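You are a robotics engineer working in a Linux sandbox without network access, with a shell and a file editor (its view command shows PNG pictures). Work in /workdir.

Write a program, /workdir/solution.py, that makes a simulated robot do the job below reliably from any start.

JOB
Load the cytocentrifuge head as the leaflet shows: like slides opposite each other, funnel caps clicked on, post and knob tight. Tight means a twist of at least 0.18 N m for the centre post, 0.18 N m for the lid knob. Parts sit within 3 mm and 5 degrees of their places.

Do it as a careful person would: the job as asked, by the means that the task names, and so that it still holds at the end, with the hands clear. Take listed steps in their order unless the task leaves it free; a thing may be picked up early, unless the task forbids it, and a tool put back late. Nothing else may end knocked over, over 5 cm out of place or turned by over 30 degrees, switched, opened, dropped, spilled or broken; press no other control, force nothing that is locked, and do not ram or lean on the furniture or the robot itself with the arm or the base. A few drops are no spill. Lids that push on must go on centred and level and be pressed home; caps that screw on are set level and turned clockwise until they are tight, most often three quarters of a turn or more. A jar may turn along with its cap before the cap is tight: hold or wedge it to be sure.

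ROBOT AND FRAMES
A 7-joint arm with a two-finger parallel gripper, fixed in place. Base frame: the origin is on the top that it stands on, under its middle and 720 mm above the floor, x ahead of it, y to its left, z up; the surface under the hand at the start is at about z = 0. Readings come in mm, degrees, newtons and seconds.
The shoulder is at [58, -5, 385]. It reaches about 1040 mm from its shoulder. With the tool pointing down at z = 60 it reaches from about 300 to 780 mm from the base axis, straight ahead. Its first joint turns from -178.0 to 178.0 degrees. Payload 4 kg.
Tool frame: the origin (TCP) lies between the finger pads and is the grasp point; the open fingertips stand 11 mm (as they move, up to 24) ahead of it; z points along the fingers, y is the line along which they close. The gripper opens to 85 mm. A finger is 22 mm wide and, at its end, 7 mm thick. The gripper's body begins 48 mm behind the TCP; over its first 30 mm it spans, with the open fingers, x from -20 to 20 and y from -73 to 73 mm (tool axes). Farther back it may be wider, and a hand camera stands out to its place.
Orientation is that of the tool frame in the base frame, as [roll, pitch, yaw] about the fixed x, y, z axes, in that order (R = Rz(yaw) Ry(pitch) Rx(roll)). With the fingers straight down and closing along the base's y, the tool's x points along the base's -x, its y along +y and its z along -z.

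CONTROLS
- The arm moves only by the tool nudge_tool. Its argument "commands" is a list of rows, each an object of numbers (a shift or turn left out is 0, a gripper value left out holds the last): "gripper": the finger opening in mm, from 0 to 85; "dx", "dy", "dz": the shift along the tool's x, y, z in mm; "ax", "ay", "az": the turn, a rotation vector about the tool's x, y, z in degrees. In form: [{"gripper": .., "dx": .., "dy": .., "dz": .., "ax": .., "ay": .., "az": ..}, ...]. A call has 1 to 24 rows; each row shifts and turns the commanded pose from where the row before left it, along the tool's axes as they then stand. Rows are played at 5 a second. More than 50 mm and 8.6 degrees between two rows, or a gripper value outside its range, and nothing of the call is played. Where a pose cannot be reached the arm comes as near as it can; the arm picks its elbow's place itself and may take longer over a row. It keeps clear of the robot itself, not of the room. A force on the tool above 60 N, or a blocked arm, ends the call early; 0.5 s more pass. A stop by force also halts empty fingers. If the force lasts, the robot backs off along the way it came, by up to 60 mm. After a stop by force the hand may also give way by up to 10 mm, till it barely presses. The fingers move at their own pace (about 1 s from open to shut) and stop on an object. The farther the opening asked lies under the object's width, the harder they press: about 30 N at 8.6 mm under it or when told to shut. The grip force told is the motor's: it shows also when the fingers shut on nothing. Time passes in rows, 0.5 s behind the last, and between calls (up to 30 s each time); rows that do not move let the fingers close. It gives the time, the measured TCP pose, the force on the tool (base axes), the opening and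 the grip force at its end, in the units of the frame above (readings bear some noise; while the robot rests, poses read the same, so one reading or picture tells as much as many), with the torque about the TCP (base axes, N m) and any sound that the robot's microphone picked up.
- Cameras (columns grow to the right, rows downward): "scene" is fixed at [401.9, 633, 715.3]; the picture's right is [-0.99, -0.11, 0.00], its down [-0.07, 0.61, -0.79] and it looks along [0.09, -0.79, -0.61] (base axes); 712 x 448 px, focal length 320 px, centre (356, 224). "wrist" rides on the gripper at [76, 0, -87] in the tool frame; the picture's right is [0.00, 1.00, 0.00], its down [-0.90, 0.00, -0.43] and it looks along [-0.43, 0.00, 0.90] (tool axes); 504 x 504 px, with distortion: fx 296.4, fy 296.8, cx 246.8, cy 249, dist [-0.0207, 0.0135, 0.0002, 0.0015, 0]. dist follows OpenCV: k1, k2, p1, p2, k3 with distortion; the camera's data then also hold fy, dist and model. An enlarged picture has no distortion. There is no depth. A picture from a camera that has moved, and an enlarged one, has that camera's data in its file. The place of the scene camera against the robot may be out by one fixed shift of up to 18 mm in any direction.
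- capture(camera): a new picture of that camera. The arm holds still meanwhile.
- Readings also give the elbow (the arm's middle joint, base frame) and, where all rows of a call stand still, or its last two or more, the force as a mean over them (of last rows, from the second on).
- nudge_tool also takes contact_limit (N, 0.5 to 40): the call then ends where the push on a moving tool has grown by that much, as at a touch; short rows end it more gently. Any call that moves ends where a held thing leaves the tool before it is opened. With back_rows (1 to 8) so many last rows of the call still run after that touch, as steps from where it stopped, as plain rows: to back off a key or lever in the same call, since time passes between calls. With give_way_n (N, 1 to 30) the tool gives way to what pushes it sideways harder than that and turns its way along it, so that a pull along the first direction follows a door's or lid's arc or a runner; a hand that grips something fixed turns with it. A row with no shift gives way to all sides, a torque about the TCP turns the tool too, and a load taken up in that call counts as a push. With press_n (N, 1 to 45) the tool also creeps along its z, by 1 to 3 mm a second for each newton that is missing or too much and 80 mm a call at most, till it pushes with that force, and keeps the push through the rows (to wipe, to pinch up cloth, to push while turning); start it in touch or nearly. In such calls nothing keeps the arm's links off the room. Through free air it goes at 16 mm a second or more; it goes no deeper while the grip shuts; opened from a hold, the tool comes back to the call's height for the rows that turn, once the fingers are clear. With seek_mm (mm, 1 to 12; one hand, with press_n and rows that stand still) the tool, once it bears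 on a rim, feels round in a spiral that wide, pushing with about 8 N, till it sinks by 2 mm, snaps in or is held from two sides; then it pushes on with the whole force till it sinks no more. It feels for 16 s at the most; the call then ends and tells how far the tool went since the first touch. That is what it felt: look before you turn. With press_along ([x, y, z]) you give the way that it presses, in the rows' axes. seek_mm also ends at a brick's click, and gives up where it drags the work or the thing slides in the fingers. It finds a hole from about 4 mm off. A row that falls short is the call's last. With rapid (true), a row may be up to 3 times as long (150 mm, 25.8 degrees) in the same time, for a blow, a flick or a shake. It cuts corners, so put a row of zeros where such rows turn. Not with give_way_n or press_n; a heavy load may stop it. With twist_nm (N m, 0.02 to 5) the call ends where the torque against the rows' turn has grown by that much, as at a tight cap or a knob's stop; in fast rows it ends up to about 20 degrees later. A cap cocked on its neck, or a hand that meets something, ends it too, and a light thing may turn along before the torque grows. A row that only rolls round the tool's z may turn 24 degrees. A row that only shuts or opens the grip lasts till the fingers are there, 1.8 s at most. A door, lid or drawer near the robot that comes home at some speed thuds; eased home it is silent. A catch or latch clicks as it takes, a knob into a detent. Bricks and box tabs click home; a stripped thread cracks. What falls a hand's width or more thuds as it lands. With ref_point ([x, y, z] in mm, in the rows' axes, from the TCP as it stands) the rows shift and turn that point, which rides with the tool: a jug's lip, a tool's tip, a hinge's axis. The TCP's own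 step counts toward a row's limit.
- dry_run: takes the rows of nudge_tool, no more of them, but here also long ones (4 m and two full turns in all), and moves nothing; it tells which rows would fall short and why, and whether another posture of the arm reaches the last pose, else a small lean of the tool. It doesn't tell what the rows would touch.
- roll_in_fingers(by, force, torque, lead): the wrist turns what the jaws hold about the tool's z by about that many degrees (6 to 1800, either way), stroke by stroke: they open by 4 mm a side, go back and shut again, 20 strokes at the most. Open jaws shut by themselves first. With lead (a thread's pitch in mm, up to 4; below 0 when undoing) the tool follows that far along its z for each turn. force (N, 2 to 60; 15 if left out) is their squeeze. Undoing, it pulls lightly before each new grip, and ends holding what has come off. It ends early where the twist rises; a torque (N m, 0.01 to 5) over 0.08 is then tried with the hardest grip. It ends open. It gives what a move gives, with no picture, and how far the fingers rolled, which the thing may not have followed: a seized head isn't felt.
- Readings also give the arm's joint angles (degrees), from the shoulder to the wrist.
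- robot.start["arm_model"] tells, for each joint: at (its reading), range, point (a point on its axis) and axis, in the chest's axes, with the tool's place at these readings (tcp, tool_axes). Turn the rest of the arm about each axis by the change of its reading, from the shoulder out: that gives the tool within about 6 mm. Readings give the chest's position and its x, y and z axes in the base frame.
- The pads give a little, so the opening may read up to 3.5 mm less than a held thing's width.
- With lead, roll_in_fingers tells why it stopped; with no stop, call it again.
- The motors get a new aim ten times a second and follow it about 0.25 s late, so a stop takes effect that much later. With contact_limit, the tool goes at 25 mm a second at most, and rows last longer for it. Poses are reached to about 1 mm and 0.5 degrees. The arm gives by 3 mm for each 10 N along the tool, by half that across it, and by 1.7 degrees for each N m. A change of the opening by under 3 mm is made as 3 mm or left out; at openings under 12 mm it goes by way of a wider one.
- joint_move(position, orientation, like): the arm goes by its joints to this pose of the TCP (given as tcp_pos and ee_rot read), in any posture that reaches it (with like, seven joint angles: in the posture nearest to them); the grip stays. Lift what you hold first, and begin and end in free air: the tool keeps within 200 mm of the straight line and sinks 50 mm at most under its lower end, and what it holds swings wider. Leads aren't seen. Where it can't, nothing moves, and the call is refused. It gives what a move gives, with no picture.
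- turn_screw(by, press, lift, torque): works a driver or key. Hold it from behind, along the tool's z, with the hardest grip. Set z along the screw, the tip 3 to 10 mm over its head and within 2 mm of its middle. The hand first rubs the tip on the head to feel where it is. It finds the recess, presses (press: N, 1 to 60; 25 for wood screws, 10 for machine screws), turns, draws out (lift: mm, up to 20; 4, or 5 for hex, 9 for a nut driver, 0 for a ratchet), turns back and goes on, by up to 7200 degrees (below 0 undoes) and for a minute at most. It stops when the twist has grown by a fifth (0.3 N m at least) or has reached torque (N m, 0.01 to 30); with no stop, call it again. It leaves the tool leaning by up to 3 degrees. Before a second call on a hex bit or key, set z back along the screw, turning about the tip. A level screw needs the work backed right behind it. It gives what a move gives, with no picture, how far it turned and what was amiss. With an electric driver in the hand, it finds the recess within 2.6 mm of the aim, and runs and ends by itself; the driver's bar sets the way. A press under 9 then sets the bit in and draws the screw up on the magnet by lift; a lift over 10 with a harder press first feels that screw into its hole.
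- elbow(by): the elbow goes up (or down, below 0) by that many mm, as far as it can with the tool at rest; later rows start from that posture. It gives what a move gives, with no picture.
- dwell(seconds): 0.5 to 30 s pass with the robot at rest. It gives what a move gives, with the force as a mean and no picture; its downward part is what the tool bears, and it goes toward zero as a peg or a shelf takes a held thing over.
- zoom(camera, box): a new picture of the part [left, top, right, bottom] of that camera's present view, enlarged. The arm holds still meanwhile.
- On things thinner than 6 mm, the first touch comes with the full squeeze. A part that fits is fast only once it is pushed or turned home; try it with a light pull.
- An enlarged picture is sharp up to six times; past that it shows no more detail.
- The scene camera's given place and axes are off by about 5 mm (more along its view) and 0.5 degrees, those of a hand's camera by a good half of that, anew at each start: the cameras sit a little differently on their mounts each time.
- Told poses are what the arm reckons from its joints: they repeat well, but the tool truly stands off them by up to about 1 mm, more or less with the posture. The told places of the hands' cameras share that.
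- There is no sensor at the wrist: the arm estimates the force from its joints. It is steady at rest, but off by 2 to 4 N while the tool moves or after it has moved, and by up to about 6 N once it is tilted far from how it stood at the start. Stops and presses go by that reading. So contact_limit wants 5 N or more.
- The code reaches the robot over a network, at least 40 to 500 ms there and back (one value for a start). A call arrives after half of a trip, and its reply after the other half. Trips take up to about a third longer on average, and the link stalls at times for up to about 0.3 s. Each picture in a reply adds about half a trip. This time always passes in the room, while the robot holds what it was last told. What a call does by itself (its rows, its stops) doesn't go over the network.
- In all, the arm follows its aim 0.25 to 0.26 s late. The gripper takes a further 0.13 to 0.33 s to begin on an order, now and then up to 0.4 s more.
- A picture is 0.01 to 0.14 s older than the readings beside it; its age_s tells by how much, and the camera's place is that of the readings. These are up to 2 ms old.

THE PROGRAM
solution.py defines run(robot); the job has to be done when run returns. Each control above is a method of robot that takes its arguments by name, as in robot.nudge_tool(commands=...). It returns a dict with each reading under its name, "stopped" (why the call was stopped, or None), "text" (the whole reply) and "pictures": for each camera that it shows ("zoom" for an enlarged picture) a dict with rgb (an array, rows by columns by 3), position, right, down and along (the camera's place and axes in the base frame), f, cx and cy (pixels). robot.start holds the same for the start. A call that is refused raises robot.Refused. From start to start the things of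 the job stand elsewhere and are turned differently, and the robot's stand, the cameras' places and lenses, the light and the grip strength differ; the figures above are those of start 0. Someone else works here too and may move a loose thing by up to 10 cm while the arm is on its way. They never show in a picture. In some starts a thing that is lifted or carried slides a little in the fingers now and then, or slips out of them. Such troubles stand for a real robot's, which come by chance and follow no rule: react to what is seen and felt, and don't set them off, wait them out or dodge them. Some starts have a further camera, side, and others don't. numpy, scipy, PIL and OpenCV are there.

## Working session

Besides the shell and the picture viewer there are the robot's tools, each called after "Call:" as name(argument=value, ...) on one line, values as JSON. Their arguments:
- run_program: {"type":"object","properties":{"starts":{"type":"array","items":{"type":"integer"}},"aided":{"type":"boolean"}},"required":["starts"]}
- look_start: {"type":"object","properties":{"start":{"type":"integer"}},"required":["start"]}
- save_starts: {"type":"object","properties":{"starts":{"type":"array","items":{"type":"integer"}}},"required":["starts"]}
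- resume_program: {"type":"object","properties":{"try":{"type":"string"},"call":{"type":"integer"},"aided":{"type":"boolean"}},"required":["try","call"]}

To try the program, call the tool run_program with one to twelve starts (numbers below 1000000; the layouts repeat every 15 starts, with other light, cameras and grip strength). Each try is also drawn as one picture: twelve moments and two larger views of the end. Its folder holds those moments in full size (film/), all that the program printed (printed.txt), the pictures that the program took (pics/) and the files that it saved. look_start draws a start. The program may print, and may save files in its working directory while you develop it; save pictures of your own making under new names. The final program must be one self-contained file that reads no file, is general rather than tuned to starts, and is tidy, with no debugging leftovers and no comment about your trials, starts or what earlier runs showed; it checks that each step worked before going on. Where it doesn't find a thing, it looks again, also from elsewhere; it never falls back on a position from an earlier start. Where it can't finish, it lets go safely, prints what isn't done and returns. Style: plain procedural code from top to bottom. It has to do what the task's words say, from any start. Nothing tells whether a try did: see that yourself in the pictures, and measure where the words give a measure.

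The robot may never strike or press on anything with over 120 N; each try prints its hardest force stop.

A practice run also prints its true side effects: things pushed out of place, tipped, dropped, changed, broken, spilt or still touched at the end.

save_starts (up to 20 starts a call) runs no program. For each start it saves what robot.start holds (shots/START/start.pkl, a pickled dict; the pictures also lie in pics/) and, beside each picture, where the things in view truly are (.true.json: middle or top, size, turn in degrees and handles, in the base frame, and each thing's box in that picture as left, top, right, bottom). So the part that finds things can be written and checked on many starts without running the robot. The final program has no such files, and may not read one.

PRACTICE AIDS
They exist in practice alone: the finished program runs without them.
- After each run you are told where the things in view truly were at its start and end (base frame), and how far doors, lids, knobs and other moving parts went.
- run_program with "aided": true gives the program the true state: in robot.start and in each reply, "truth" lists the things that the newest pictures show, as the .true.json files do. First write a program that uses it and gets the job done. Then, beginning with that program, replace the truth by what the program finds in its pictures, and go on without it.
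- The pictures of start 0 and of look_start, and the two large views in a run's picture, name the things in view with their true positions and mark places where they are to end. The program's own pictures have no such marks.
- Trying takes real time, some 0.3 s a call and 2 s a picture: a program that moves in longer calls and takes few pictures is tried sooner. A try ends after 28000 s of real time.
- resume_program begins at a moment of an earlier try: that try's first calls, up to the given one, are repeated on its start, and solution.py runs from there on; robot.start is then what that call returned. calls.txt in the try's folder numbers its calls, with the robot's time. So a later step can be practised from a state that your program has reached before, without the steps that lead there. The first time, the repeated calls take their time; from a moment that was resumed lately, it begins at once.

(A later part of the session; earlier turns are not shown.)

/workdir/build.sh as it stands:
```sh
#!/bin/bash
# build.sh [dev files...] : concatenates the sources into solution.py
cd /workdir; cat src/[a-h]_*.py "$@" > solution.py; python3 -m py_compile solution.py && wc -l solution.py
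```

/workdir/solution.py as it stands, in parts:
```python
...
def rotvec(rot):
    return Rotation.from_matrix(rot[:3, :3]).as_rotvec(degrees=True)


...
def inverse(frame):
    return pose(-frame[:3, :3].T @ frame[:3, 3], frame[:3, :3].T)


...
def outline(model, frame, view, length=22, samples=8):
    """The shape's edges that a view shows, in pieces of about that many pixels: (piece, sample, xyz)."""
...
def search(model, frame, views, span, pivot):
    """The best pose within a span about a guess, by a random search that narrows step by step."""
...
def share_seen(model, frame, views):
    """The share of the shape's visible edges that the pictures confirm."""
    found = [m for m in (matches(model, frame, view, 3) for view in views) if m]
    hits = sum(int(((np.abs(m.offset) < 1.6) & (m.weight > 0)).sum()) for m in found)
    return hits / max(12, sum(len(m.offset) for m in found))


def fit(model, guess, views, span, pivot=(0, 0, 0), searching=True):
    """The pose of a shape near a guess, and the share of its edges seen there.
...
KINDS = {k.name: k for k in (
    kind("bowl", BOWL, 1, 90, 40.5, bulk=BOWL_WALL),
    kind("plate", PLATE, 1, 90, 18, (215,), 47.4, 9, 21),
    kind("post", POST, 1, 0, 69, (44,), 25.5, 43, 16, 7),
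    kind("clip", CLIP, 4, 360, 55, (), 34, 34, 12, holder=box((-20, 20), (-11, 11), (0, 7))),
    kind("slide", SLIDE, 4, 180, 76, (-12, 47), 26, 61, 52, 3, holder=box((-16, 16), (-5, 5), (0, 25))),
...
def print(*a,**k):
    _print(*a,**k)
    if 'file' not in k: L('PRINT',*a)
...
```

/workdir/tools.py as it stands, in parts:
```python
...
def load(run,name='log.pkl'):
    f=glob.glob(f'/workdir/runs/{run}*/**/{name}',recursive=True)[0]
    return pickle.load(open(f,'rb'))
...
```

```bash
cd /workdir; cat src/g_handling.py src/h_job.py dev.py x2.py
```

```text
# ---------------------------------------------------------------- keeping track of the things

SEEN = 0.56


def things_of(name):
    """The things of a kind, the nearest to the robot first."""
    return sorted((t for t in world.things if t.kind.name == name), key=lambda t: apart(t.frame, pose(SHOULDER)))


def head_anchor():
    """The thing that best shows where the head stands."""
    return next((t for t in things_of("plate") if t.placed), world.bowl)


def relocate(thing, frame):
    """Gives a thing its new pose. What is built into the head goes along with it."""
    if thing is head_anchor():
        change = frame @ inverse(thing.frame)
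        for other in world.things:
            if other.placed and other is not thing:
                other.frame = change @ other.frame
    thing.frame = frame


def measure(thing, views, span, model=None, pivot=None):
    """Fits a thing near its last pose, with its neighbours in the way: the pose and the share of edges seen."""
    solids = [planes for other in world.things if other is not thing and apart(other.frame, thing.frame) < 180
              for planes in moved_solids(other.kind.model.solids, other.frame)]
    views = [SimpleNamespace(**{**vars(view), "solids": view.solids + solids}) for view in views]
    span = np.array(span, float) * (1, 1, 1, 1, 1, bool(thing.kind.period))
    return fit(model or thing.kind.model, thing.frame, views, span, (0, 0, thing.kind.height / 2) if pivot is None else pivot)


def views_around(frame):
    """Wide views of a place from two sides, one after the other."""
    for side in (0, 90, -90):
        travel(camera_over(frame[:3, 3] * (1, 1, 0), azimuth(frame) + side, 430, 8))
        yield look(shape(rings=[(0, 0, 30, 170)]), upright(frame[:3, 3] * (1, 1, 0)), 0)


def find_again(thing):
    """Looks for a thing that is not where it was: first around that place, then everywhere."""
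    others = [t.frame for t in world.things if t is not thing and not (thing.placed and t.placed)]
    views = []
    for more in itertools.chain(([view] for view in views_around(thing.frame)), (survey(n) for n in (0, 1))):
        views += more
        found = detect(thing.kind, views, 1, others, thing.frame[2, 3] if thing.placed else TRAY_TOP)
        if found and (found[0].share > 0.75 or len(views) > 2):
            frame = found[0].frame
            if thing.kind.period:
                frame = upright(frame[:3, 3], yaw_of(thing.frame) + wrap(yaw_of(frame) - yaw_of(thing.frame), thing.kind.period))
            return relocate(thing, frame)
    raise Trouble(f"the {thing.kind.name} is not to be found")


def calibrate():
    """Measures the bowl's hub from four sides, which also shows how the camera truly sits on the hand."""
    bowl, sights = world.bowl, []
    for side, distance, slant in ((0, 300, 15), (-130, 170, 25), (-45, 170, 5), (45, 170, 30), (130, 170, 15)):
        travel(camera_over(apply(bowl.frame, 30 * UP), azimuth(bowl.frame) + side, distance, slant))
        model = HUB if sights else BOWL
        view = look(model, bowl.frame, 14)
        frame, share = measure(bowl, [view], (9, 9, 4, 0, 0, 5 if sights else 45), model)
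        if share < SEEN:
            return False
        if not sights:
            bowl.frame = upright(frame[:3, 3] * (1, 1, 0), yaw_of(frame))
        sights.append(matches(model, frame, view, 3))
    error, frame = mount_error_from(sights, bowl.frame)
    if max(np.median(np.abs(misses(m, frame, m.view))) for m in sights) > 3:
        return False
    arm.mount_error, bowl.frame = error, frame
    return True


def find_things():
    views = survey(0)
    world.white = white_of(views)
    found = detect(KINDS["bowl"], views, 1, foot=0) or detect(KINDS["bowl"], views + survey(1), 1, foot=0)
    if not found:
        raise Trouble("the bowl is not to be found")
    world.things, world.bowl = found, found[0]
    world.bowl.placed = True
    for attempt in range(4):
        if calibrate():
            break
        find_again(world.bowl)
    else:
        raise Trouble("the bowl's hub could not be measured")
    for view in views:
        view.camera = view.told @ arm.mount_error
    for round_ in (0, 1, 2):
        for name in ("plate", "post", "knob", "cap", "lid", "funnel", "slide", "clip"):
            missing = KINDS[name].count - len(things_of(name))
            if missing:
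                world.things += detect(KINDS[name], views, missing, [t.frame for t in world.things])
        if round_ == 2 or len(world.things) == sum(k.count for k in KINDS.values()):
            return
        views += survey(1 - round_)


# ---------------------------------------------------------------- taking and placing a part

def grip_point(of_kind):
    return np.array([0, CUP_Y * (of_kind.name == "funnel"), of_kind.tip + 5])


def let_go():
    """Opens the fingers and draws them back clear of the thing that they held."""
    thing, arm.part = arm.part, None
    set_fingers(release_opening(thing.kind))
    move(look_pose(thing, arm.tool))


def grip(thing, grasp):
    """Measures a thing from close by and closes the fingers on it."""
    k = thing.kind
    travel(look_pose(thing, grasp_pose(thing, *grasp)), opening=k.opening)
    span = (4, 4, 5, 0, 0, 5) if thing.placed else (8, 8, 0, 2 * (k.name == "slide"), 0, 16)
    frame, share = measure(thing, [look(k.model, thing.frame, 12)], span, k.model if thing.placed else k.resting, (0, 0, 0))
    if share < SEEN:
        find_again(thing)
        raise Trouble(f"the {k.name} was not where it had been")
    thing.frame = frame
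    tool = grasp_pose(thing, *grasp)
    if move(look_pose(thing, tool), tool, contact_limit=12):
        move(look_pose(thing, tool))
        raise Trouble(f"the fingers met something on their way to the {k.name}")
    set_fingers(0)
    arm.part, arm.hold = thing, inverse(arm.tool) @ thing.frame
    if abs(arm.opening - k.width + 1) > 4:
        let_go()
        raise Trouble(f"the fingers did not close on the {k.name}")


def check_hold():
    thing = arm.part
    if arm.opening < thing.kind.width - 5.5:
        arm.part = None
        raise Trouble(f"the {thing.kind.name} has slipped out of the fingers")


def take(thing, grasp):
    grip(thing, grasp)
    thing.home, thing.was_placed, thing.placed = thing.frame, thing.placed, False
    move(shifted(arm.aim, 35 * UP) if thing.kind.holder or thing.was_placed else backed_off(arm.aim, 35), step=12)
    check_hold()


def measure_hold(view):
    """Measures how the held part sits in the fingers. It counts as tipped only if that fits clearly better."""
    thing = arm.part
    frame, share = measure(thing, [view], (4, 4, 9, 0, 0, 5), pivot=grip_point(thing.kind))
    if share < 0.8:
        tipped, tipped_share = measure(thing, [view], (4, 4, 9, 10, 10, 5), pivot=grip_point(thing.kind))
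        if tipped_share > share + 0.12:
            frame, share = tipped, tipped_share
    if share < SEEN:
        raise Trouble(f"the {thing.kind.name} does not sit in the fingers as it should")
    thing.frame, arm.hold = frame, inverse(arm.tool) @ frame


def tool_for(seat, rise):
    """The tool pose that holds the part so high over a seat."""
    return shifted(seat, rise * UP) @ inverse(arm.hold)


def hover_over(seat, entry):
    """Holds the part over a seat, measures its hold, and gives a view of both."""
    travel(tool_for(seat, entry + HOVER))
    check_hold()
    mouth = shape(rings=[(0, 0, z, 22) for z in (entry - 25, entry)])
    view = look(joined(moved(arm.part.kind.model, pose((entry + HOVER) * UP)), mouth), seat, 5)
    measure_hold(view)
    return view


def lower(seat, entry):
    """Lowers the held part to a touch, slowly where it enters and where it lands; tells how high it stands."""
    goal = tool_for(seat, entry + 4)
    for _ in range(3):
        if move(goal) or apart(arm.tool, goal) < 0.55:
            break
    rises = [entry + 4.0]
    while rises[-1] > -7:
        rises.append(rises[-1] - (5 if 7 < rises[-1] < entry - 6 else 1.4))
    move(*[shifted(arm.aim, (rise - rises[0]) * UP) for rise in rises[1:]], contact_limit=9)
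    check_hold()
    return arm.part.frame[2, 3] - seat[2, 3]


def set_down(frame):
    """Stands the held part on a free spot or in an empty holder."""
    thing = arm.part
    entry = points_of(thing.kind.holder)[:, 2].max() if thing.kind.holder else 0
    for _ in range(3):
        hover_over(frame, entry)
        if lower(frame, entry) < 3:
            break
        move(tool_for(frame, entry + HOVER), step=12)
    else:
        raise Trouble(f"the {thing.kind.name} cannot be set down")
    let_go()
    thing.frame = frame


def head_stands_still():
    """Checks from above that the head stands where it stood, and looks for it if not."""
    anchor = head_anchor()
    if measure(anchor, [look(anchor.kind.model, anchor.frame, 5)], (3, 3, 1, 0, 0, 3))[1] > SEEN:
        return True
    find_again(anchor)
    return False


def insert(host, seat):
    """Brings the held part into a seat, which is given in the frame of its host."""
    k = arm.part.kind
    for attempt in range(5):
        above = tool_for(host.frame @ seat, CLEAR_HEIGHT - (host.frame @ seat)[2, 3])
        travel(leaned_into_reach(above @ pose((-125, 0, 0)) if host is world.bowl else above))
        check_hold()
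        if not head_stands_still():
            continue
        view = hover_over(host.frame @ seat, k.entry)
        if host is not world.bowl:
            frame, share = measure(host, [view], (2.5, 2.5, 0, 0, 0, 2))
            if share < SEEN:
                continue
            relocate(host, frame)
        if -3.5 < lower(host.frame @ seat, k.entry) < k.slack:
            return
        move(tool_for(host.frame @ seat, k.entry + HOVER), step=12)
    raise Trouble(f"the {k.name} does not go into its seat")


def stands_in(thing, seat, slack):
    """Looks whether a thing that has been let go stands in its seat."""
    thing.frame = upright(thing.frame[:3, 3], yaw_of(thing.frame))
    frame, share = measure(thing, [look(thing.kind.model, thing.frame, 8)], (5, 5, 3, 0, 0, 5))
    if share < SEEN:
        return False
    thing.frame = frame
    turned = abs(wrap(yaw_of(frame) - yaw_of(seat))) if thing.kind.period else 0
    return apart(frame, seat) < 2.8 and frame[2, 3] - seat[2, 3] < slack + 1 and turned < 5


# ---------------------------------------------------------------- the steps of the job

TIGHT_TORQUE = 0.33
THREAD_LEAD = 1.25
MOST_PUSH = 46.0


def all_round(host, place):
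    return [(host, upright(place, yaw)) for yaw in range(0, 360, 15)]


def bring_nearer(thing):
    """Moves a part that cannot be fitted from where it stands to a place where another of its kind stood."""
    homes = [t.home for t in things_of(thing.kind.name) if t.placed]
    for home in sorted(homes, key=lambda home: apart(home, pose(SHOULDER))):
        choice = plan(thing, [(SimpleNamespace(frame=home), np.eye(4))])
        if choice and apart(home, thing.frame) > 30:
            take(thing, choice[0])
            return set_down(home)
    raise Trouble(f"there is no way to take the {thing.kind.name}")


def install(thing, places):
    """Puts a part into one of some places (host, seat in its frame), and tells which."""
    for attempt in range(7):
        try:
            choice = plan(thing, places)
            if choice is None:
                bring_nearer(thing)
                continue
            grasp, host, seat = choice
            take(thing, grasp)
            insert(host, seat)
            let_go()
            thing.placed = True
            if stands_in(thing, host.frame @ seat, thing.kind.slack):
                thing.frame = host.frame @ seat
                return host, seat
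            print(f"the {thing.kind.name} does not stand in its seat")
        except Trouble as trouble:
            print(trouble)
            if arm.part is not None:
                set_down(thing.home)
    raise Trouble(f"the {thing.kind.name} could not be put in")


def tighten(thing):
    """Screws down a post or knob that stands on its stud."""
    seat = thing.frame
    for attempt in range(4):
        try:
            grasp = next((g for g in grasps(thing) if g[1] == 0), None)
            if grasp is None:
                raise Trouble(f"the hand cannot stand upright over the {thing.kind.name}")
            grip(thing, grasp)
        except Trouble as trouble:
            print(trouble)
            continue
        for _ in range(4):
            stopped = note(arm.robot.roll_in_fingers(by=1800, force=30, torque=TIGHT_TORQUE, lead=THREAD_LEAD))["stopped"]
            if stopped:
                break
        arm.aim, arm.aim_known = arm.tool, False
        let_go()
        if stands_in(thing, seat, 1.5) and "torque asked" in str(stopped):
            thing.frame = seat
            return
    raise Trouble(f"the {thing.kind.name} did not get tight")


def click_on(cap):
    """Presses a cap with the shut fingertips until it snaps. The hand keeps the funnel from leaning away."""
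    tool = pose(apply(cap.frame, (0, 0, cap.kind.height + 1.5 + fingertip(0))), hand(yaw_and_lean(arm.tool)[0]))
    for attempt in range(3):
        if "snap" in arm.heard:
            break
        move(shifted(tool, 6 * UP), opening=0)
        move(shifted(tool, -6 * UP), step=1.5, contact_limit=6)
        start = arm.tool
        for _ in range(14):
            if "snap" in arm.heard or arm.force[2] > MOST_PUSH:
                break
            goal = shifted(arm.aim, (start - arm.tool)[:3, 3] * (0.9, 0.9, 0) - 3 * UP)
            rows, arm.aim = rows_through([goal], 45) + [{"dz": 0.0}], goal
            if play(rows):
                break
        move(start, shifted(start, 45 * UP), step=15)
    if "snap" not in arm.heard or not stands_in(cap, cap.frame, 1.5):
        raise Trouble("a cap did not click on")


def fit_plate():
    plate = one("plate")
    quarters = round((yaw_of(plate.frame) - yaw_of(world.bowl.frame)) / 90)
    install(plate, [(world.bowl, upright((0, 0, 12), 90 * quarters))])


def fit_post():
    install(one("post"), all_round(one("plate"), (0, 0, 24.5)))
    tighten(one("post"))


def fit_clips():
    free = [(one("plate"), seat) for seat in POCKETS]
    for clip in things_of("clip")[::-1]:
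        seat = install(clip, free)[1]
        free = [place for place in free if place[1] is not seat]


def clips_in_turn():
    return sorted(things_of("clip"), key=lambda clip: bearing(apply(inverse(one("plate").frame), clip.frame[:3, 3]) + (0, 9, 0)))


def fit_slides():
    first, second, third, fourth = clips_in_turn()
    for slide, clip in zip(sorted(things_of("slide"), key=lambda slide: slide.hue), (first, third, second, fourth)):
        if slide.frame[:3, 1] @ clip.home[:3, 1] < 0:
            slide.frame = slide.frame @ upright((0, 0, 0), 180)
        install(slide, [(clip, pose((0, 4, 6)))])


def fit_funnels():
    free = [(clip, pose((0, -1.5, 6))) for clip in things_of("clip")]
    while free:
        loose = [funnel for funnel in things_of("funnel")[::-1] if not funnel.placed]
        clip = install(next((funnel for funnel in loose if plan(funnel, free)), loose[-1]), free)[0]
        free = [place for place in free if place[0] is not clip]


def fit_caps():
    for cap, funnel in zip(things_of("cap"), things_of("funnel")):
        arm.heard = ""
        install(cap, all_round(funnel, (0, CUP_Y, 57.5)))
        click_on(cap)


def fit_lid():
    install(one("lid"), all_round(one("post"), (0, 0, -4)))


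def fit_knob():
    install(one("knob"), all_round(one("post"), (0, 0, 91)))
    tighten(one("knob"))


def one(name):
    return things_of(name)[0]


STEPS = (("plate", fit_plate), ("post", fit_post), ("clip", fit_clips), ("slide", fit_slides),
         ("funnel", fit_funnels), ("cap", fit_caps), ("lid", fit_lid), ("knob", fit_knob))


# ================= development harness =================
import pickle,sys,time,traceback,os
np.set_printoptions(precision=1,suppress=True,linewidth=200)
DEV=SimpleNamespace(calls=0,shots=[],views=[],log=open('log.txt','w'),truth=None,t0=time.time())
def L(*a): print(DEV.calls,*a,file=DEV.log,flush=True)
class Spy:
    def __init__(s,r): s.r=r; s.start=r.start; s.Refused=r.Refused
    def __getattr__(s,n):
        def f(**k):
            rep=getattr(s.r,n)(**k); DEV.calls+=1
            if rep.get('truth'): DEV.truth=rep['truth']
            if n!='zoom':
                o={a:b for a,b in k.items() if a!='commands'}
                txt=rep['text']; extra=[l for l in txt.split('\n') if any(w in l.lower() for w in ('sound','click','thud','crack','roll','heard'))]
                L(n,len(k.get('commands',())),o or '','t%.0f/%.0f'%(rep.get('clock',0),time.time()-DEV.t0),np.array(rep['tcp_pos']),'F',np.array(rep['ft_force']),'Tz %.2f'%rep['ft_torque'][2],'op',rep['opening'],rep['grasp_force'],(rep['stopped'] or '')[:70],*extra)
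            return rep
        return f
def _overlay(view,model,frame,label):
    x=view.image/max(1,np.percentile(view.image,99.5)); im=np.ascontiguousarray((x.clip(0,1)**0.7*255).astype(np.uint8))
    pc=outline(model,frame,view)
    if len(pc):
        n,m,off,w=find_edges(view,apply(frame,pc),3)
        for q,o,ww in zip(project(view,apply(frame,pc)),off,w):
            for s in q[1::3]: cv2.rectangle(im,tuple(s.round().astype(int)),tuple(s.round().astype(int)+1),(0,255,0) if ww>0 and abs(o)<1.6 else (255,0,0),-1)
    cv2.putText(im,label,(3,18),0,0.6,(255,255,0),2); return im
_fit,_measure=fit,measure
def measure(thing,views,span,model=None,pivot=None):
    global fit
    def spyfit(model,guess,vs,span,pivot,*a,**k):
        f,s=_fit(model,guess,vs,span,pivot,*a,**k); d=inverse(guess)@f
        who=sys._getframe(4).f_code.co_name; n=len(DEV.shots); DEV.shots.append(n)
        L('  FIT',n,who,thing.kind.name,'%.2f'%s,'d',d[:3,3],rotvec(d),'at',f[:3,3],'y%.1f tilt%.1f'%(yaw_of(f),tilt_of(f)))
        cv2.imwrite('f%03d.jpg'%n,_overlay(vs[0],model,f,'%d %s %s %.2f'%(n,who,thing.kind.name,s))[:,:,::-1])
        pickle.dump(dict(views=[dict(vars(v),image=v.image.astype(np.uint8),fields={}) for v in vs],name=thing.kind.name,guess=guess,frame=f,span=span,pivot=pivot,tool=arm.tool,who=who),open('f%03d.pkl'%n,'wb'))
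        return f,s
    fit=lambda *a,**k: spyfit(*a,**k)
    try: return _measure(thing,views,span,model,pivot)
    finally: fit=_fit
_survey=survey
def survey(n):
    v=_survey(n); DEV.views+=v; L('SURVEY',n); return v
def save_views():
    pickle.dump([dict(vars(v),image=v.image.astype(np.uint8),fields={}) for v in DEV.views],open('survey.pkl','wb'))
def snap(tag):
    ks={id(t):t.kind for t in world.things}
    for t in world.things: t.kind=t.kind.name
    pickle.dump((vars(world),{k:v for k,v in vars(arm).items() if k!='robot'},DEV.calls),open('state_%s.pkl'%tag,'wb'))
    for t in world.things: t.kind=ks[id(t)]
    L('SNAP',tag,'real %.0fs'%(time.time()-DEV.t0))
def restore(robot,path):
    w,a,DEV.calls=pickle.load(open(path,'rb')); vars(world).update(w); vars(arm).update(a); arm.robot=robot
    for t in world.things: t.kind=KINDS[t.kind]

_lower=lower
def lower(seat,entry):
    h=_lower(seat,entry); e=inverse(seat)@arm.part.frame; L('  LOWERED',arm.part.kind.name,e[:3,3],rotvec(e)); return h
_take=take
def take(thing,grasp):
    L('TAKE',thing.kind.name,grasp); return _take(thing,grasp)
_print=print
def print(*a,**k):
    _print(*a,**k)
    if 'file' not in k: L('PRINT',*a)
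def dev_run(robot,resume=None,until=None,steps=None):
    robot=Spy(robot); names=[n for n,_ in STEPS]
    try:
        if resume:
            restore(robot,resume); tag=resume.split('_')[-1][:-4]; names=names[names.index(tag)+1:] if tag in names else names
            arm.heard=''
        else:
            begin(robot); find_things(); save_views()
            L('THINGS',*['%s%s y%.0f %.2f;'%(t.kind.name,t.frame[:2,3].round(),yaw_of(t.frame),t.share) for t in world.things])
            L('mount',arm.mount_error[:3,3],rotvec(arm.mount_error)); snap('found')
        for n in steps or names:
            dict(STEPS)[n](); snap(n)
            if n==until: break
        move(shifted(arm.aim,100*UP)); print('done, real %.0f s'%(time.time()-DEV.t0))
    except Exception: traceback.print_exc(file=sys.stdout); traceback.print_exc(file=DEV.log)
def run(robot): dev_run(robot)
```

```bash
cd /workdir; ls runs/015_start0 | head -30; awk '$1>=236 && $1<=300' runs/015_start0/log.txt | cut -c1-220
```

```text
calls.txt
f000.jpg
f000.pkl
f001.jpg
f001.pkl
f002.jpg
f002.pkl
f003.jpg
f003.pkl
f004.jpg
f004.pkl
f005.jpg
f005.pkl
f006.jpg
f006.pkl
f007.jpg
f007.pkl
f008.jpg
f008.pkl
f009.jpg
f009.pkl
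f010.jpg
f010.pkl
f011.jpg
f011.pkl
f012.jpg
f012.pkl
f013.jpg
f013.pkl
f014.jpg
236 nudge_tool 12  t592/1521 [516.1 -55.  241.5] F [-0.1  0.3  0. ] Tz 0.29 op 22.1 30.2 
237   FIT 68 head_stands_still plate 0.84 d [ 0.1  0.3 -0.1] [0.  0.  0.1] at [549.9 -17.9  11.9] y46.7 tilt0.0
238 nudge_tool 6  t595/1530 [516.2 -55.4 186.4] F [0.3 0.2 0.4] Tz 0.25 op 22.1 30.2 
239   FIT 69 measure_hold funnel 0.96 d [-0.1 -0.9 -0.9] [-0.   0.   0.8] at [504.1 -68.8 108.8] y138.0 tilt0.2
239   FIT 70 insert clip 0.95 d [-0.1 -0.1  0. ] [ 0.   0.  -0.1] at [502.8 -69.1  18. ] y136.9 tilt0.0
240 nudge_tool 3  t597/1538 [515.5 -55.  152.3] F [ 1.1 -0.4  1.1] Tz 0.20 op 22.1 29.7 
241 nudge_tool 3  t598/1540 [516.8 -54.8 152.1] F [-0.1 -0.5  0.7] Tz 0.29 op 22.1 29.4 
242 nudge_tool 3  t599/1544 [515.7 -55.  151. ] F [0.4 0.1 0.8] Tz 0.30 op 22.1 29.6 
243 nudge_tool 24 {'contact_limit': 9} t604/1566 [516.9 -54.7 100.5] F [-0.3 -0.2  2.2] Tz 0.13 op 22.1 30.0 stopped in row 23: the force on the tool changed by as much as was ask
243   LOWERED funnel [-0.3 -1.3 -1.3] [-0.4  0.   0. ]
244 nudge_tool 3  t606/1571 [516.2 -55.  100.2] F [-0.3 -0.1  1.4] Tz 0.01 op 30.8 0.0 
245 nudge_tool 4  t607/1573 [515.3 -55.9 155.3] F [ 0.2  1.  -0.4] Tz 0.30 op 30.8 0.1 
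246   FIT 71 stands_in funnel 0.89 d [0.8 1.3 0.4] [0.  0.  0.1] at [503.5 -67.6  23.1] y137.0 tilt0.0
246 TAKE funnel (60, -36, 0)
247 nudge_tool 14  t614/1590 [ 865.8 -215.7  125.9] F [0.1 1.2 1.2] Tz -0.04 op 40.0 0.0 
248   FIT 72 grip funnel 1.00 d [-0.2 -0.9  0. ] [ 0.   0.  -1.9] at [ 890.1 -216.2    4. ] y139.1 tilt0.0
249 nudge_tool 5 {'contact_limit': 12} t618/1596 [ 897.5 -204.1   81.1] F [0.9 1.1 1.7] Tz 0.08 op 40.0 0.2 
250 nudge_tool 3  t619/1600 [ 897.5 -204.1   81.2] F [0.8 1.2 2. ] Tz 0.08 op 21.2 29.7 
251 nudge_tool 5  t621/1606 [ 897.7 -204.3  116.4] F [1.2 0.6 0.7] Tz 0.00 op 21.2 29.8 
252 nudge_tool 13  t624/1617 [738.6 -65.9 134.8] F [1.7 0.4 0.4] Tz 0.18 op 21.2 29.9 
253   FIT 73 measure_hold funnel 0.96 d [-0.4 -0.1 -0.3] [ 0.   0.  -0.7] at [731.8 -78.2  57.3] y137.9 tilt0.3
254 nudge_tool 3  t626/1624 [738.  -65.2  98.7] F [ 0.7 -0.1  0.1] Tz -0.03 op 21.2 30.1 
255 nudge_tool 3  t627/1628 [737.9 -66.   99.3] F [ 0.7  0.2 -0.3] Tz 0.03 op 21.2 29.7 
256 nudge_tool 20 {'contact_limit': 9} t632/1642 [739.2 -66.   81.1] F [0.4 1.  2.7] Tz 0.06 op 20.7 29.2 stopped in row 19: the force on the tool changed by as much as was ask
256   LOWERED funnel [-1.2 -0.9 -0.3] [-0.   0.2 -0.1]
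257 nudge_tool 3  t633/1647 [739.3 -66.1  81. ] F [0.4 0.6 2. ] Tz 0.06 op 30.8 0.1 
258 nudge_tool 4  t634/1648 [708.9 -76.9 125.4] F [1.5 0.2 0.7] Tz 0.15 op 30.8 0.1 
258 TAKE funnel (90, 0, 0)
259 nudge_tool 15  t638/1655 [743.7 -64.5 134.7] F [0.6 0.7 1.3] Tz 0.25 op 40.0 0.1 
260   FIT 74 grip funnel 0.90 d [0.4 0.  0. ] [ 0.   0.  -1.3] at [730.7 -78.    4. ] y137.4 tilt0.0
261 nudge_tool 5 {'contact_limit': 12} t642/1662 [743.3 -63.7  79.6] F [0.2 0.8 2.6] Tz 0.07 op 40.0 0.1 
262 nudge_tool 3  t644/1666 [743.4 -63.7  79.8] F [0.1 1.  3. ] Tz 0.07 op 22.1 30.0 
263 nudge_tool 5  t646/1669 [743.5 -63.9 115. ] F [-0.5  1.   0.2] Tz 0.00 op 22.1 29.8 
264 nudge_tool 24  t651/1682 [602.  -15.2 249.6] F [ 0.5  0.  -0.5] Tz 0.26 op 22.1 29.8 
265 nudge_tool 16  t655/1691 [514.9  15.3 241.5] F [ 0.1 -0.7  1.6] Tz 0.26 op 22.1 30.2 
266   FIT 75 head_stands_still plate 0.86 d [ 0.5  0.  -0.6] [0.  0.  0.1] at [550.4 -17.8  11.4] y46.7 tilt0.0
267 nudge_tool 6  t657/1699 [514.2  16.2 186.2] F [0.5 0.1 1.5] Tz 0.32 op 22.1 29.7 
268   FIT 76 measure_hold funnel 0.94 d [-0.  -0.5 -0.1] [ 0.  -0.   1.1] at [500.1  28.3 110.3] y48.2 tilt0.2
268   FIT 77 insert clip 0.97 d [ 0.1 -0.2  0. ] [0.  0.  0.1] at [499.2  29.2  18. ] y47.1 tilt0.0
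269 nudge_tool 3  t659/1708 [514.   15.6 150. ] F [-0.8 -0.3  0.7] Tz 0.20 op 22.1 29.8 
270 nudge_tool 24 {'contact_limit': 9} t664/1735 [514.7  15.3  99.1] F [-0.6 -0.3  1.8] Tz 0.26 op 22.1 29.8 stopped in row 23: the force on the tool changed by as much as was ask
270   LOWERED funnel [ 0.6 -0.3 -0.8] [ 0.3 -0.2 -0.2]
271 nudge_tool 3  t666/1739 [514.7  15.3  99. ] F [-0.5  0.2  1.4] Tz 0.24 op 30.8 0.1 
272 nudge_tool 4  t667/1742 [514.4  16.1 154.5] F [ 0.6  1.2 -0.9] Tz -0.08 op 30.8 0.0 
273   FIT 78 stands_in funnel 0.21 d [6.2 3.5 9.7] [  0.    0.  -20.4] at [502.7  35.4  33. ] y26.4 tilt0.0
273 PRINT the funnel does not stand in its seat
273 TAKE funnel (90, 0, 0)
274 nudge_tool 5  t670/1746 [514.1  15.2 154.1] F [-0.4  0.2  1. ] Tz 0.18 op 40.0 0.0 
275   FIT 79 grip funnel 0.27 d [ 6.5  5.  11.9] [  0.    0.  -22.4] at [501.8  36.6  35.1] y24.4 tilt0.0
276 nudge_tool 24  t676/1759 [485.5  27.8 339.8] F [-0.1  0.1  0.5] Tz 0.25 op 40.0 0.0 
277 nudge_tool 1  t676/1760 [485.5  27.8 339.7] F [0.  0.  0.5] Tz 0.26 op 40.0 0.1 
278 PRINT the funnel was not where it had been
278 TAKE funnel (90, 0, 0)
279 nudge_tool 24  t684/1771 [516.2 -54.  154.6] F [-1.3 -1.7  1.1] Tz 0.31 op 40.0 0.1 
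280 nudge_tool 1  t684/1772 [516.1 -54.  154.5] F [-1.4 -1.6  1.2] Tz 0.29 op 40.0 0.1 
281   FIT 80 grip funnel 0.75 d [-1.3 -0.4 -0.1] [0.  0.  3.4] at [504.7 -68.5  23.1] y141.7 tilt0.0
282 nudge_tool 5 {'contact_limit': 12} t688/1781 [517.3 -54.   99.3] F [-0.3  0.9  1.9] Tz 0.25 op 40.0 0.0 
283 nudge_tool 3  t690/1788 [517.4 -54.   99.4] F [-0.4  1.   2.1] Tz 0.22 op 22.1 29.1 
284 nudge_tool 5  t691/1795 [516.6 -53.5 134.1] F [-1.5  0.2 -0.3] Tz 0.19 op 22.1 30.0 
285 nudge_tool 24  t697/1806 [514.7 -11.9 249.1] F [-0.7 -0.8  0.7] Tz 0.15 op 22.1 29.8 
286 nudge_tool 16  t700/1813 [513.7  14.4 241.7] F [-0.9  0.7  1.5] Tz 0.26 op 22.1 29.9 
287   FIT 81 head_stands_still plate 0.85 d [ 0.2 -0.1 -0.6] [0.  0.  0.1] at [550.2 -18.1  11.4] y46.7 tilt0.0
288 nudge_tool 6  t703/1820 [513.6  14.9 186.8] F [-0.2  0.7  1. ] Tz 0.13 op 22.1 29.7 
289   FIT 82 measure_hold funnel 0.79 d [0.7 0.5 0.3] [ 0.  -0.  -6.1] at [500.5  29.6 110.8] y41.0 tilt0.1
289   FIT 83 measure_hold funnel 0.96 d [ 1.6  0.7 -0.2] [ 0.9 -1.2 -4.4] at [500.9  30.4 110.3] y42.7 tilt1.6
289   FIT 84 insert clip 0.85 d [0.5 0.8 0. ] [ 0.   0.  -0.4] at [499.   30.1  18. ] y46.7 tilt0.0
290 nudge_tool 3  t706/1832 [513.6  16.6 150.6] F [-0.5 -1.4  1.9] Tz 0.22 op 22.1 30.3 
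291 nudge_tool 3  t707/1837 [514.5  16.8 150.4] F [-1.2 -0.8  1.7] Tz 0.22 op 22.1 29.6 
292 nudge_tool 24 {'contact_limit': 9} t708/1849 [514.9  16.2 150.1] F [-0.5 -0.3  0.8] Tz 0.20 op 22.1 29.2 stopped in row 5: the force on the tool changed by as much as was aske
292   LOWERED funnel [-0.  -0.4 49.4] [0.3 0.1 0.1]
293 nudge_tool 6  t710/1855 [513.2  16.6 186.6] F [-0.8 -0.4  0.4] Tz -0.04 op 22.1 29.8 
294 nudge_tool 6  t712/1860 [514.7  16.6 241.9] F [-1.6  0.   0.8] Tz 0.21 op 22.1 29.7 
295   FIT 85 head_stands_still plate 0.85 d [ 0.1  0.2 -0.5] [0.  0.  0.1] at [550.  -18.   11.5] y46.8 tilt0.0
296 nudge_tool 6  t715/1869 [514.   16.9 186.8] F [ 0.  -0.4 -0.2] Tz 0.14 op 22.1 29.4 
297   FIT 86 measure_hold funnel 0.90 d [0.1 0.1 0.7] [ 0. -0.  0.] at [499.6  30.  110.8] y46.7 tilt0.4
297   FIT 87 insert clip 0.94 d [ 0.1 -0.   0. ] [0. 0. 0.] at [499.1  30.2  18. ] y46.8 tilt0.0
298 nudge_tool 3  t716/1875 [513.9  17.2 150.4] F [-0.1  0.2  1.8] Tz 0.12 op 22.1 29.5 
299 nudge_tool 3  t718/1880 [514.2  16.2 149.9] F [-0.8  0.7  0.6] Tz 0.12 op 22.1 30.2 
300 nudge_tool 24 {'contact_limit': 9} t719/1887 [514.8  16.3 149.8] F [-0.9  1.1  0.7] Tz 0.13 op 22.1 30.2 stopped in row 5: the force on the tool changed by as much as was aske
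300   LOWERED funnel [-0.  -0.7 49.7] [-0.1  0.2 -0.1]
```

```bash
cd /workdir; awk '$1>=75 && $1<=100' runs/015_start6/log.txt | cut -c1-260; tail -3 runs/015_start6/log.txt; tail -3 runs/015_start0/log.txt; ls -la --time-style=full-iso runs/015_start0/log.txt runs/015_start6/log.txt runs/015_start0/f000.jpg runs/015_start6/f000.jpg; cat fs.py
```

```text
75 nudge_tool 3  t272/590 [500.5 -56.9 102.6] F [-0.4 -0.7 -0.2] Tz -0.02 op 35.6 0.1 
76 nudge_tool 5  t273/593 [500.1 -56.9 195.4] F [-0.5  0.9 -0.9] Tz -0.12 op 35.6 0.0 
77   FIT 15 stands_in post 0.88 d [ 0.4 -0.4  0. ] [0. 0. 0.] at [499.9 -56.9  36.2] y-161.1 tilt0.0
77 SNAP post real 595s
77 TAKE clip (-90, 0, 0)
78 nudge_tool 24  t280/607 [466.8 118.7 195.8] F [-0.2  0.1  0.3] Tz -0.06 op 52.6 0.1 
79 nudge_tool 7  t282/612 [462.  141.8 115.9] F [1.2 0.2 0.1] Tz -0.08 op 52.6 0.1 
80   FIT 16 grip clip 0.93 d [-0.4 -0.2  0. ] [0.  0.  1.2] at [461.6 141.6   4. ] y133.1 tilt0.0
81 nudge_tool 5 {'contact_limit': 12} t287/622 [462.2 141.7  60.6] F [1.3 1.  1. ] Tz 0.04 op 52.6 0.1 
82 nudge_tool 3  t289/628 [462.4 141.7  60.8] F [1.2 0.4 0.4] Tz 0.03 op 33.8 32.6 
83 nudge_tool 5  t290/633 [462.2 141.3  95.8] F [ 1.6  1.2 -1.9] Tz -0.30 op 33.8 33.3 
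84 nudge_tool 17  t292/637 [462.2 133.4 227. ] F [0.6 0.5 0.2] Tz -0.13 op 0.0 26.6 stopped in row 4: the held thing left the tool; the commanded pose is 
85 nudge_tool 15  t296/646 [449.9  -8.3 221.2] F [0.8 1.1 1.1] Tz -0.05 op 0.0 26.2  heard: thud, thud
85 PRINT the clip has slipped out of the fingers
85 TAKE clip (-90, 0, 0)
86 nudge_tool 6  t298/650 [450.3  -6.9 276.5] F [ 0.7 -0.1 -0.6] Tz -0.11 op 52.6 0.0 
87   FIT 17 grip clip 0.26 d [9.3 6.3 0. ] [-0.  -0.  -7.6] at [451.9   3.6 164.4] y37.8 tilt0.1
88 nudge_tool 11  t302/658 [434.   -7.1 340.8] F [ 1.1  0.9 -0.3] Tz -0.10 op 52.6 0.2 
90 nudge_tool 16  t308/672 [449.4 -23.3 340.5] F [ 0.   1.  -0.3] Tz 0.05 op 52.6 0.1 
92 nudge_tool 24  t318/697 [450.3   8.8 340.4] F [ 0.7  0.7 -0.9] Tz -0.12 op 52.6 0.0 
93 nudge_tool 3  t320/699 [450.3   8.6 340.4] F [ 0.8  0.8 -0.9] Tz -0.12 op 52.6 0.0 
94 PRINT the clip was not where it had been
94 TAKE clip (-90, 0, 3)
95 nudge_tool 24  t332/727 [ 451.1 -103.3  118.1] F [0.2 0.4 0.5] Tz 0.10 op 52.6 0.1 
96 nudge_tool 2  t333/729 [ 450.8 -103.4  118.1] F [0.4 0.1 0.1] Tz 0.12 op 52.6 0.1 
97   FIT 18 grip clip 0.34 d [-2.6  2.9  0. ] [ 0.  0. -1.] at [ 451.5 -106.5    4. ] y135.0 tilt0.0
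98 nudge_tool 16  t338/739 [435.9 -97.8 340.4] F [ 0.6  0.3 -0.1] Tz -0.06 op 52.6 0.1 
100 nudge_tool 16  t344/752 [ 447.6 -117.6  340.2] F [ 0.7 -0.8  0. ] Tz -0.07 op 52.6 0.1 
  File "solution.py", line 1117, in install
    raise Trouble(f"the {thing.kind.name} could not be put in")
<run_path>.Trouble: the clip could not be put in
  File "solution.py", line 985, in measure_hold
    raise Trouble(f"the {thing.kind.name} does not sit in the fingers as it should")
<run_path>.Trouble: the funnel does not sit in the fingers as it should
-rw-r--r-- 1 agent agent 89402 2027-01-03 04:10:24.251249843 +0000 runs/015_start0/f000.jpg
-rw-r--r-- 1 agent agent 37561 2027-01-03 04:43:41.639160142 +0000 runs/015_start0/log.txt
-rw-r--r-- 1 agent agent 73960 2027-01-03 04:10:39.928830267 +0000 runs/015_start6/f000.jpg
-rw-r--r-- 1 agent agent 12931 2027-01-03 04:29:02.447199626 +0000 runs/015_start6/log.txt
import sys,cv2,glob
from tools import sheet
r=glob.glob(f'runs/{sys.argv[1]}*')[0]; ids=[i for a in sys.argv[2:] for i in (range(int(a.split('-')[0]),int(a.split('-')[1])+1) if '-' in a else [int(a)])]
ims=[cv2.imread(f'{r}/f{i:03d}.jpg')[:,:,::-1] for i in ids]
sheet('a',ims,min(len(ims),4 if len(ims)>6 else 3),0.8 if len(ims)>6 else 1,labels=['']*len(ims))
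```

```bash
cd /workdir; python fs.py 015_start0 71 76 77 78 79 80; nproc; cat tools.py
```

```text
2
import pickle,glob,cv2,numpy as np
def load(run,name='log.pkl'):
    f=glob.glob(f'/workdir/runs/{run}*/**/{name}',recursive=True)[0]
    return pickle.load(open(f,'rb'))
def sheet(out,ims,cols=3,sc=1.0,labels=None):
    ims=[cv2.resize(i,None,fx=sc,fy=sc,interpolation=cv2.INTER_AREA if sc<1 else cv2.INTER_CUBIC) for i in ims]
    h=max(i.shape[0] for i in ims); w=max(i.shape[1] for i in ims)
    rows=(len(ims)+cols-1)//cols
    M=np.zeros((rows*h,cols*w,3),np.uint8)
    for k,i in enumerate(ims):
        r,c=divmod(k,cols); M[r*h:r*h+i.shape[0],c*w:c*w+i.shape[1]]=i
        cv2.putText(M,str(labels[k] if labels is not None else k),(c*w+3,r*h+14),0,0.5,(255,255,0),1)
    cv2.imwrite('/workdir/v/'+out+'.png',M[:,:,::-1])
def bright(im,g=0.7):
    x=im.astype(np.float32)/max(1,np.percentile(im,99.5))
    return (np.clip(x,0,1)**g*255).astype(np.uint8)
def ray(p,u,v):
    d=p['along']+p['right']*(u-p['cx'])/p['f']+p['down']*(v-p['cy'])/p['f']
    return p['position'],d/np.linalg.norm(d)
def onz(p,u,v,z):
    o,d=ray(p,u,v); return o+d*(z-o[2])/d[2]
def tri(obs):
    A=np.zeros((3,3));b=np.zeros(3)
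    rs=[ray(p,u,v) for p,u,v in obs]
    for o,d in rs:
        M=np.eye(3)-np.outer(d,d);A+=M;b+=M@o
    x=np.linalg.solve(A,b)
    return x,max(np.linalg.norm(np.cross(x-o,d)) for o,d in rs)
def loc(x,c,yaw):
    a=np.radians(yaw);d=x-np.array([c[0],c[1],0]);return np.array([d[0]*np.cos(a)+d[1]*np.sin(a),-d[0]*np.sin(a)+d[1]*np.cos(a),d[2]])
```

View /workdir/v/a.png

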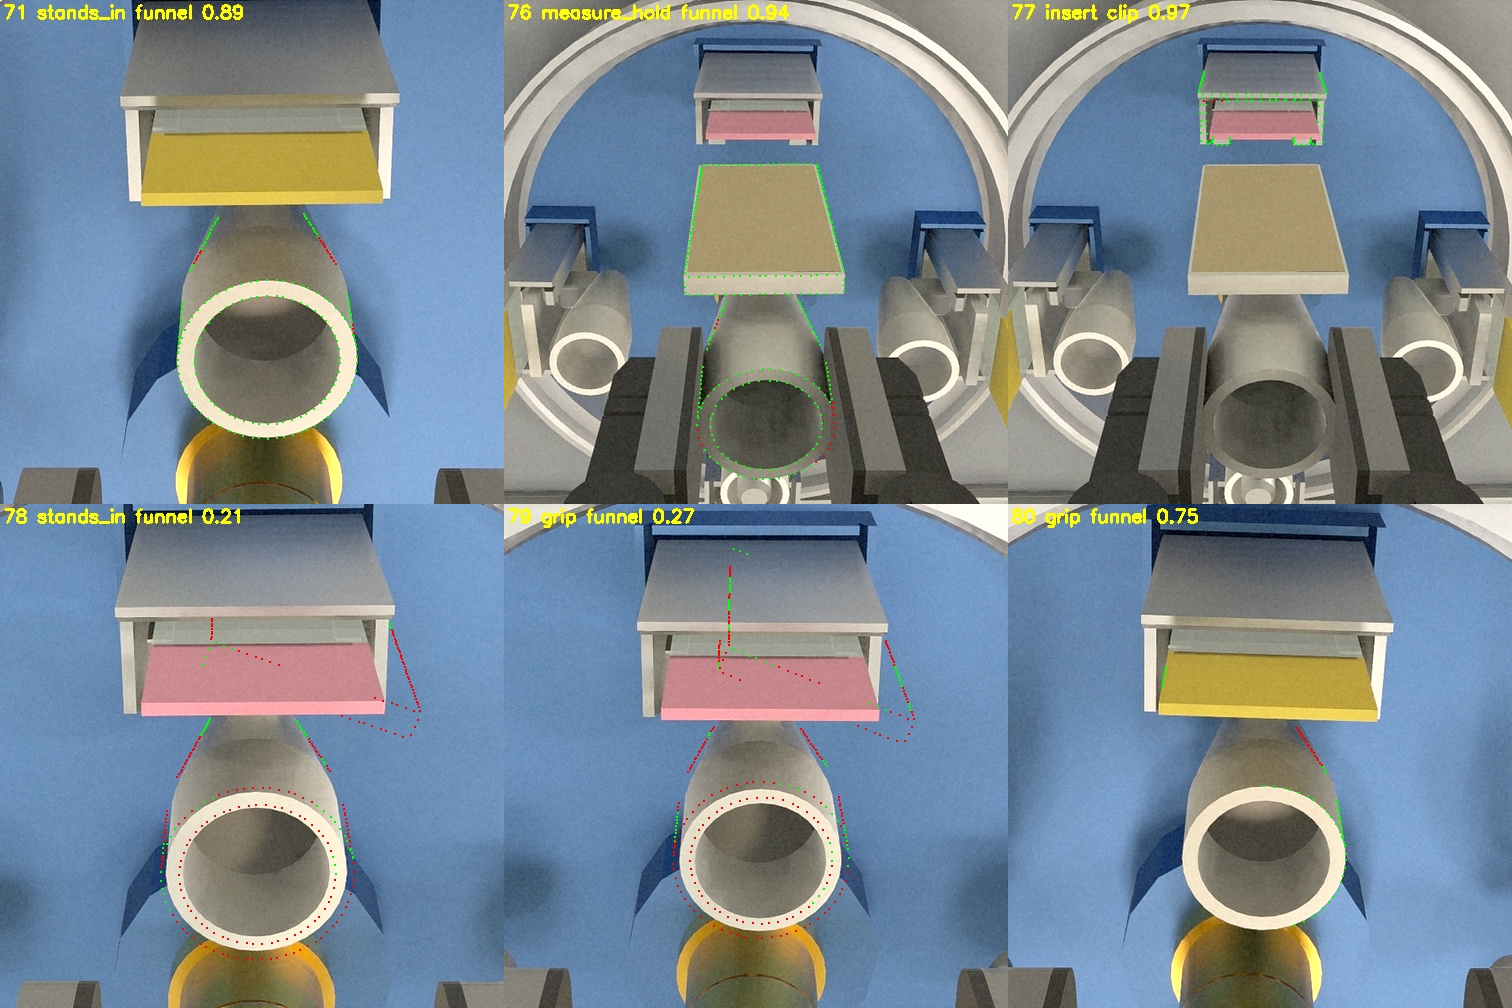

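```bash
cd /workdir; ./build.sh; cat > t11.py <<'E'
import pickle,sys
from solution import *
np.set_printoptions(precision=2,suppress=True,linewidth=200)
def loadf(p):
    d=pickle.load(open(p,'rb')); d['views']=[SimpleNamespace(**{**v,'image':v['image'].astype(np.float32),'fields':{}}) for v in d['views']]; return d
if __name__=='__main__':
  d=loadf('runs/015_start0/f078.pkl'); m=KINDS[d['name']].model; v=d['views']
  print(d['guess'],d['span'],d['pivot'],len(outline(m,d['guess'],v[0])),len(outline(m,d['guess'],v[0],12,2)))
  s=search(m,d['guess'],v,d['span'],np.array(d['pivot'],float)); e=inverse(d['guess'])@s; print(e[:3,3],rotvec(e),share_seen(m,s,v),share_seen(m,d['guess'],v))
  f,sh=fit(m,d['guess'],v,d['span'],d['pivot']); e=inverse(d['guess'])@f; print(e[:3,3],rotvec(e),sh)
E
python t11.py
```

```text
1224 solution.py
[[  0.68  -0.73   0.   501.02]
 [  0.73   0.68   0.    28.44]
 [  0.     0.     1.    23.25]
 [  0.     0.     0.     1.  ]] [5. 5. 3. 0. 0. 5.] (0, 0, np.float64(33.0)) 70 92
[-0.7  -0.35 -0.61] [0.   0.   0.95] 0.7428571428571429 0.35714285714285715
[6.18 3.52 9.71] [  0.     0.   -20.43] 0.21052631578947367
```

```bash
cd /workdir; cat > t12.py <<'E'
from t11 import *
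import solution as S
d=loadf('runs/015_start0/f078.pkl'); m=KINDS[d['name']].model; v=d['views']
_m=S.matches
def mm(model,frame,view,w):
    r=_m(model,frame,view,w); e=inverse(d['guess'])@frame; print(w,e[:3,3],rotvec(e),len(r.offset),(r.weight>0).sum()); print(r.offset.round(0).astype(int)); return r
S.matches=mm
f,sh=fit(m,d['guess'],v,d['span'],d['pivot'])
print(v[0].focal, v[0].image.shape)
E
python t12.py
```

```text
5 [-0.7  -0.35 -0.61] [0.   0.   0.95] 70 70
[ 1  1  1  0  0 -1 -1 -1 -1 -1  4 -2  1  3  5  4  4  3  3  2 -5 -1  2  1 -3 -3 -3 -3 -3 -2  0 -2  1  1  1  1  0  0  0 -1 -1 -1  0  0  0  1  1  1  1  0  0  0  0  0  0  1  0  0  0 -1 -1 -1 -1  0  0  1
  1  0  0  0]
3 [ 6.22  4.15 10.43] [  0.     0.   -20.79] 109 51
[-2 -4 -1 -4 -3  3 -3 -3 -3 -4 -3 -4 -2 -3  1 -4 -4  1  1  3 -4 -4 -4  0 -4 -2 -2 -4 -3 -3 -3 -1 -3 -2 -3 -2 -2 -1 -4  2 -4 -4  2  2 -1  1 -1 -4 -4 -4 -1 -2 -2 -3 -3 -4 -4 -4  3  3  3 -2 -4 -4 -4 -4
 -1  2  0  2 -4 -3 -4 -2  1  3  2  2 -1 -3 -2 -3 -3 -2 -2  2  2  0 -2 -3 -4 -2 -4 -2 -3 -2 -4 -4 -2 -2 -4 -4 -4 -3 -3 -2 -4 -3 -1]
3 [ 6.19  3.99 10.43] [  0.     0.   -20.67] 110 51
[-2 -2 -4 -4 -2  0 -3  2 -3 -4 -2 -1  0 -2 -2  1 -4 -3  1  1  3 -2 -2 -3 -1 -3 -4  1 -4 -3 -4 -3 -2 -4 -3  3 -3 -3 -1 -2  2 -4 -4  2  3  0 -4 -1 -4 -4 -4  0 -1 -2 -2 -3 -3  0 -4  2  2  3 -2 -4 -3 -2
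  1 -3 -4 -1  1 -2 -4 -2 -3 -1  1 -4  2 -2 -3 -3 -3 -2  0 -4  3  3 -2 -4 -4 -3  1 -4 -4 -2 -3 -2 -3 -3 -4 -4 -4 -4 -4 -1  0 -2 -2 -2]
3 [6.18 3.52 9.71] [  0.     0.   -20.43] 95 48
[ 1 -3  2 -3 -4 -4 -4  3  2 -2 -4 -1 -3 -4 -4  2 -3 -4 -4  3 -4 -3  2 -3  1 -4 -4  2  3  0 -2 -2 -4  0 -2  0 -1 -1 -2 -2 -3  1 -4  1  1  1  2  3  3  3  3 -2 -4 -4  0  1 -1 -4 -3 -4 -2 -1 -4  1 -2  0
  0 -3 -2  2 -4  3 -4  3 -4 -4 -3  1 -2 -2 -2  3  3  3  3  3 -4 -4 -3 -2 -2 -4 -4 -2 -2]
1393.3 (504, 504, 3)
```

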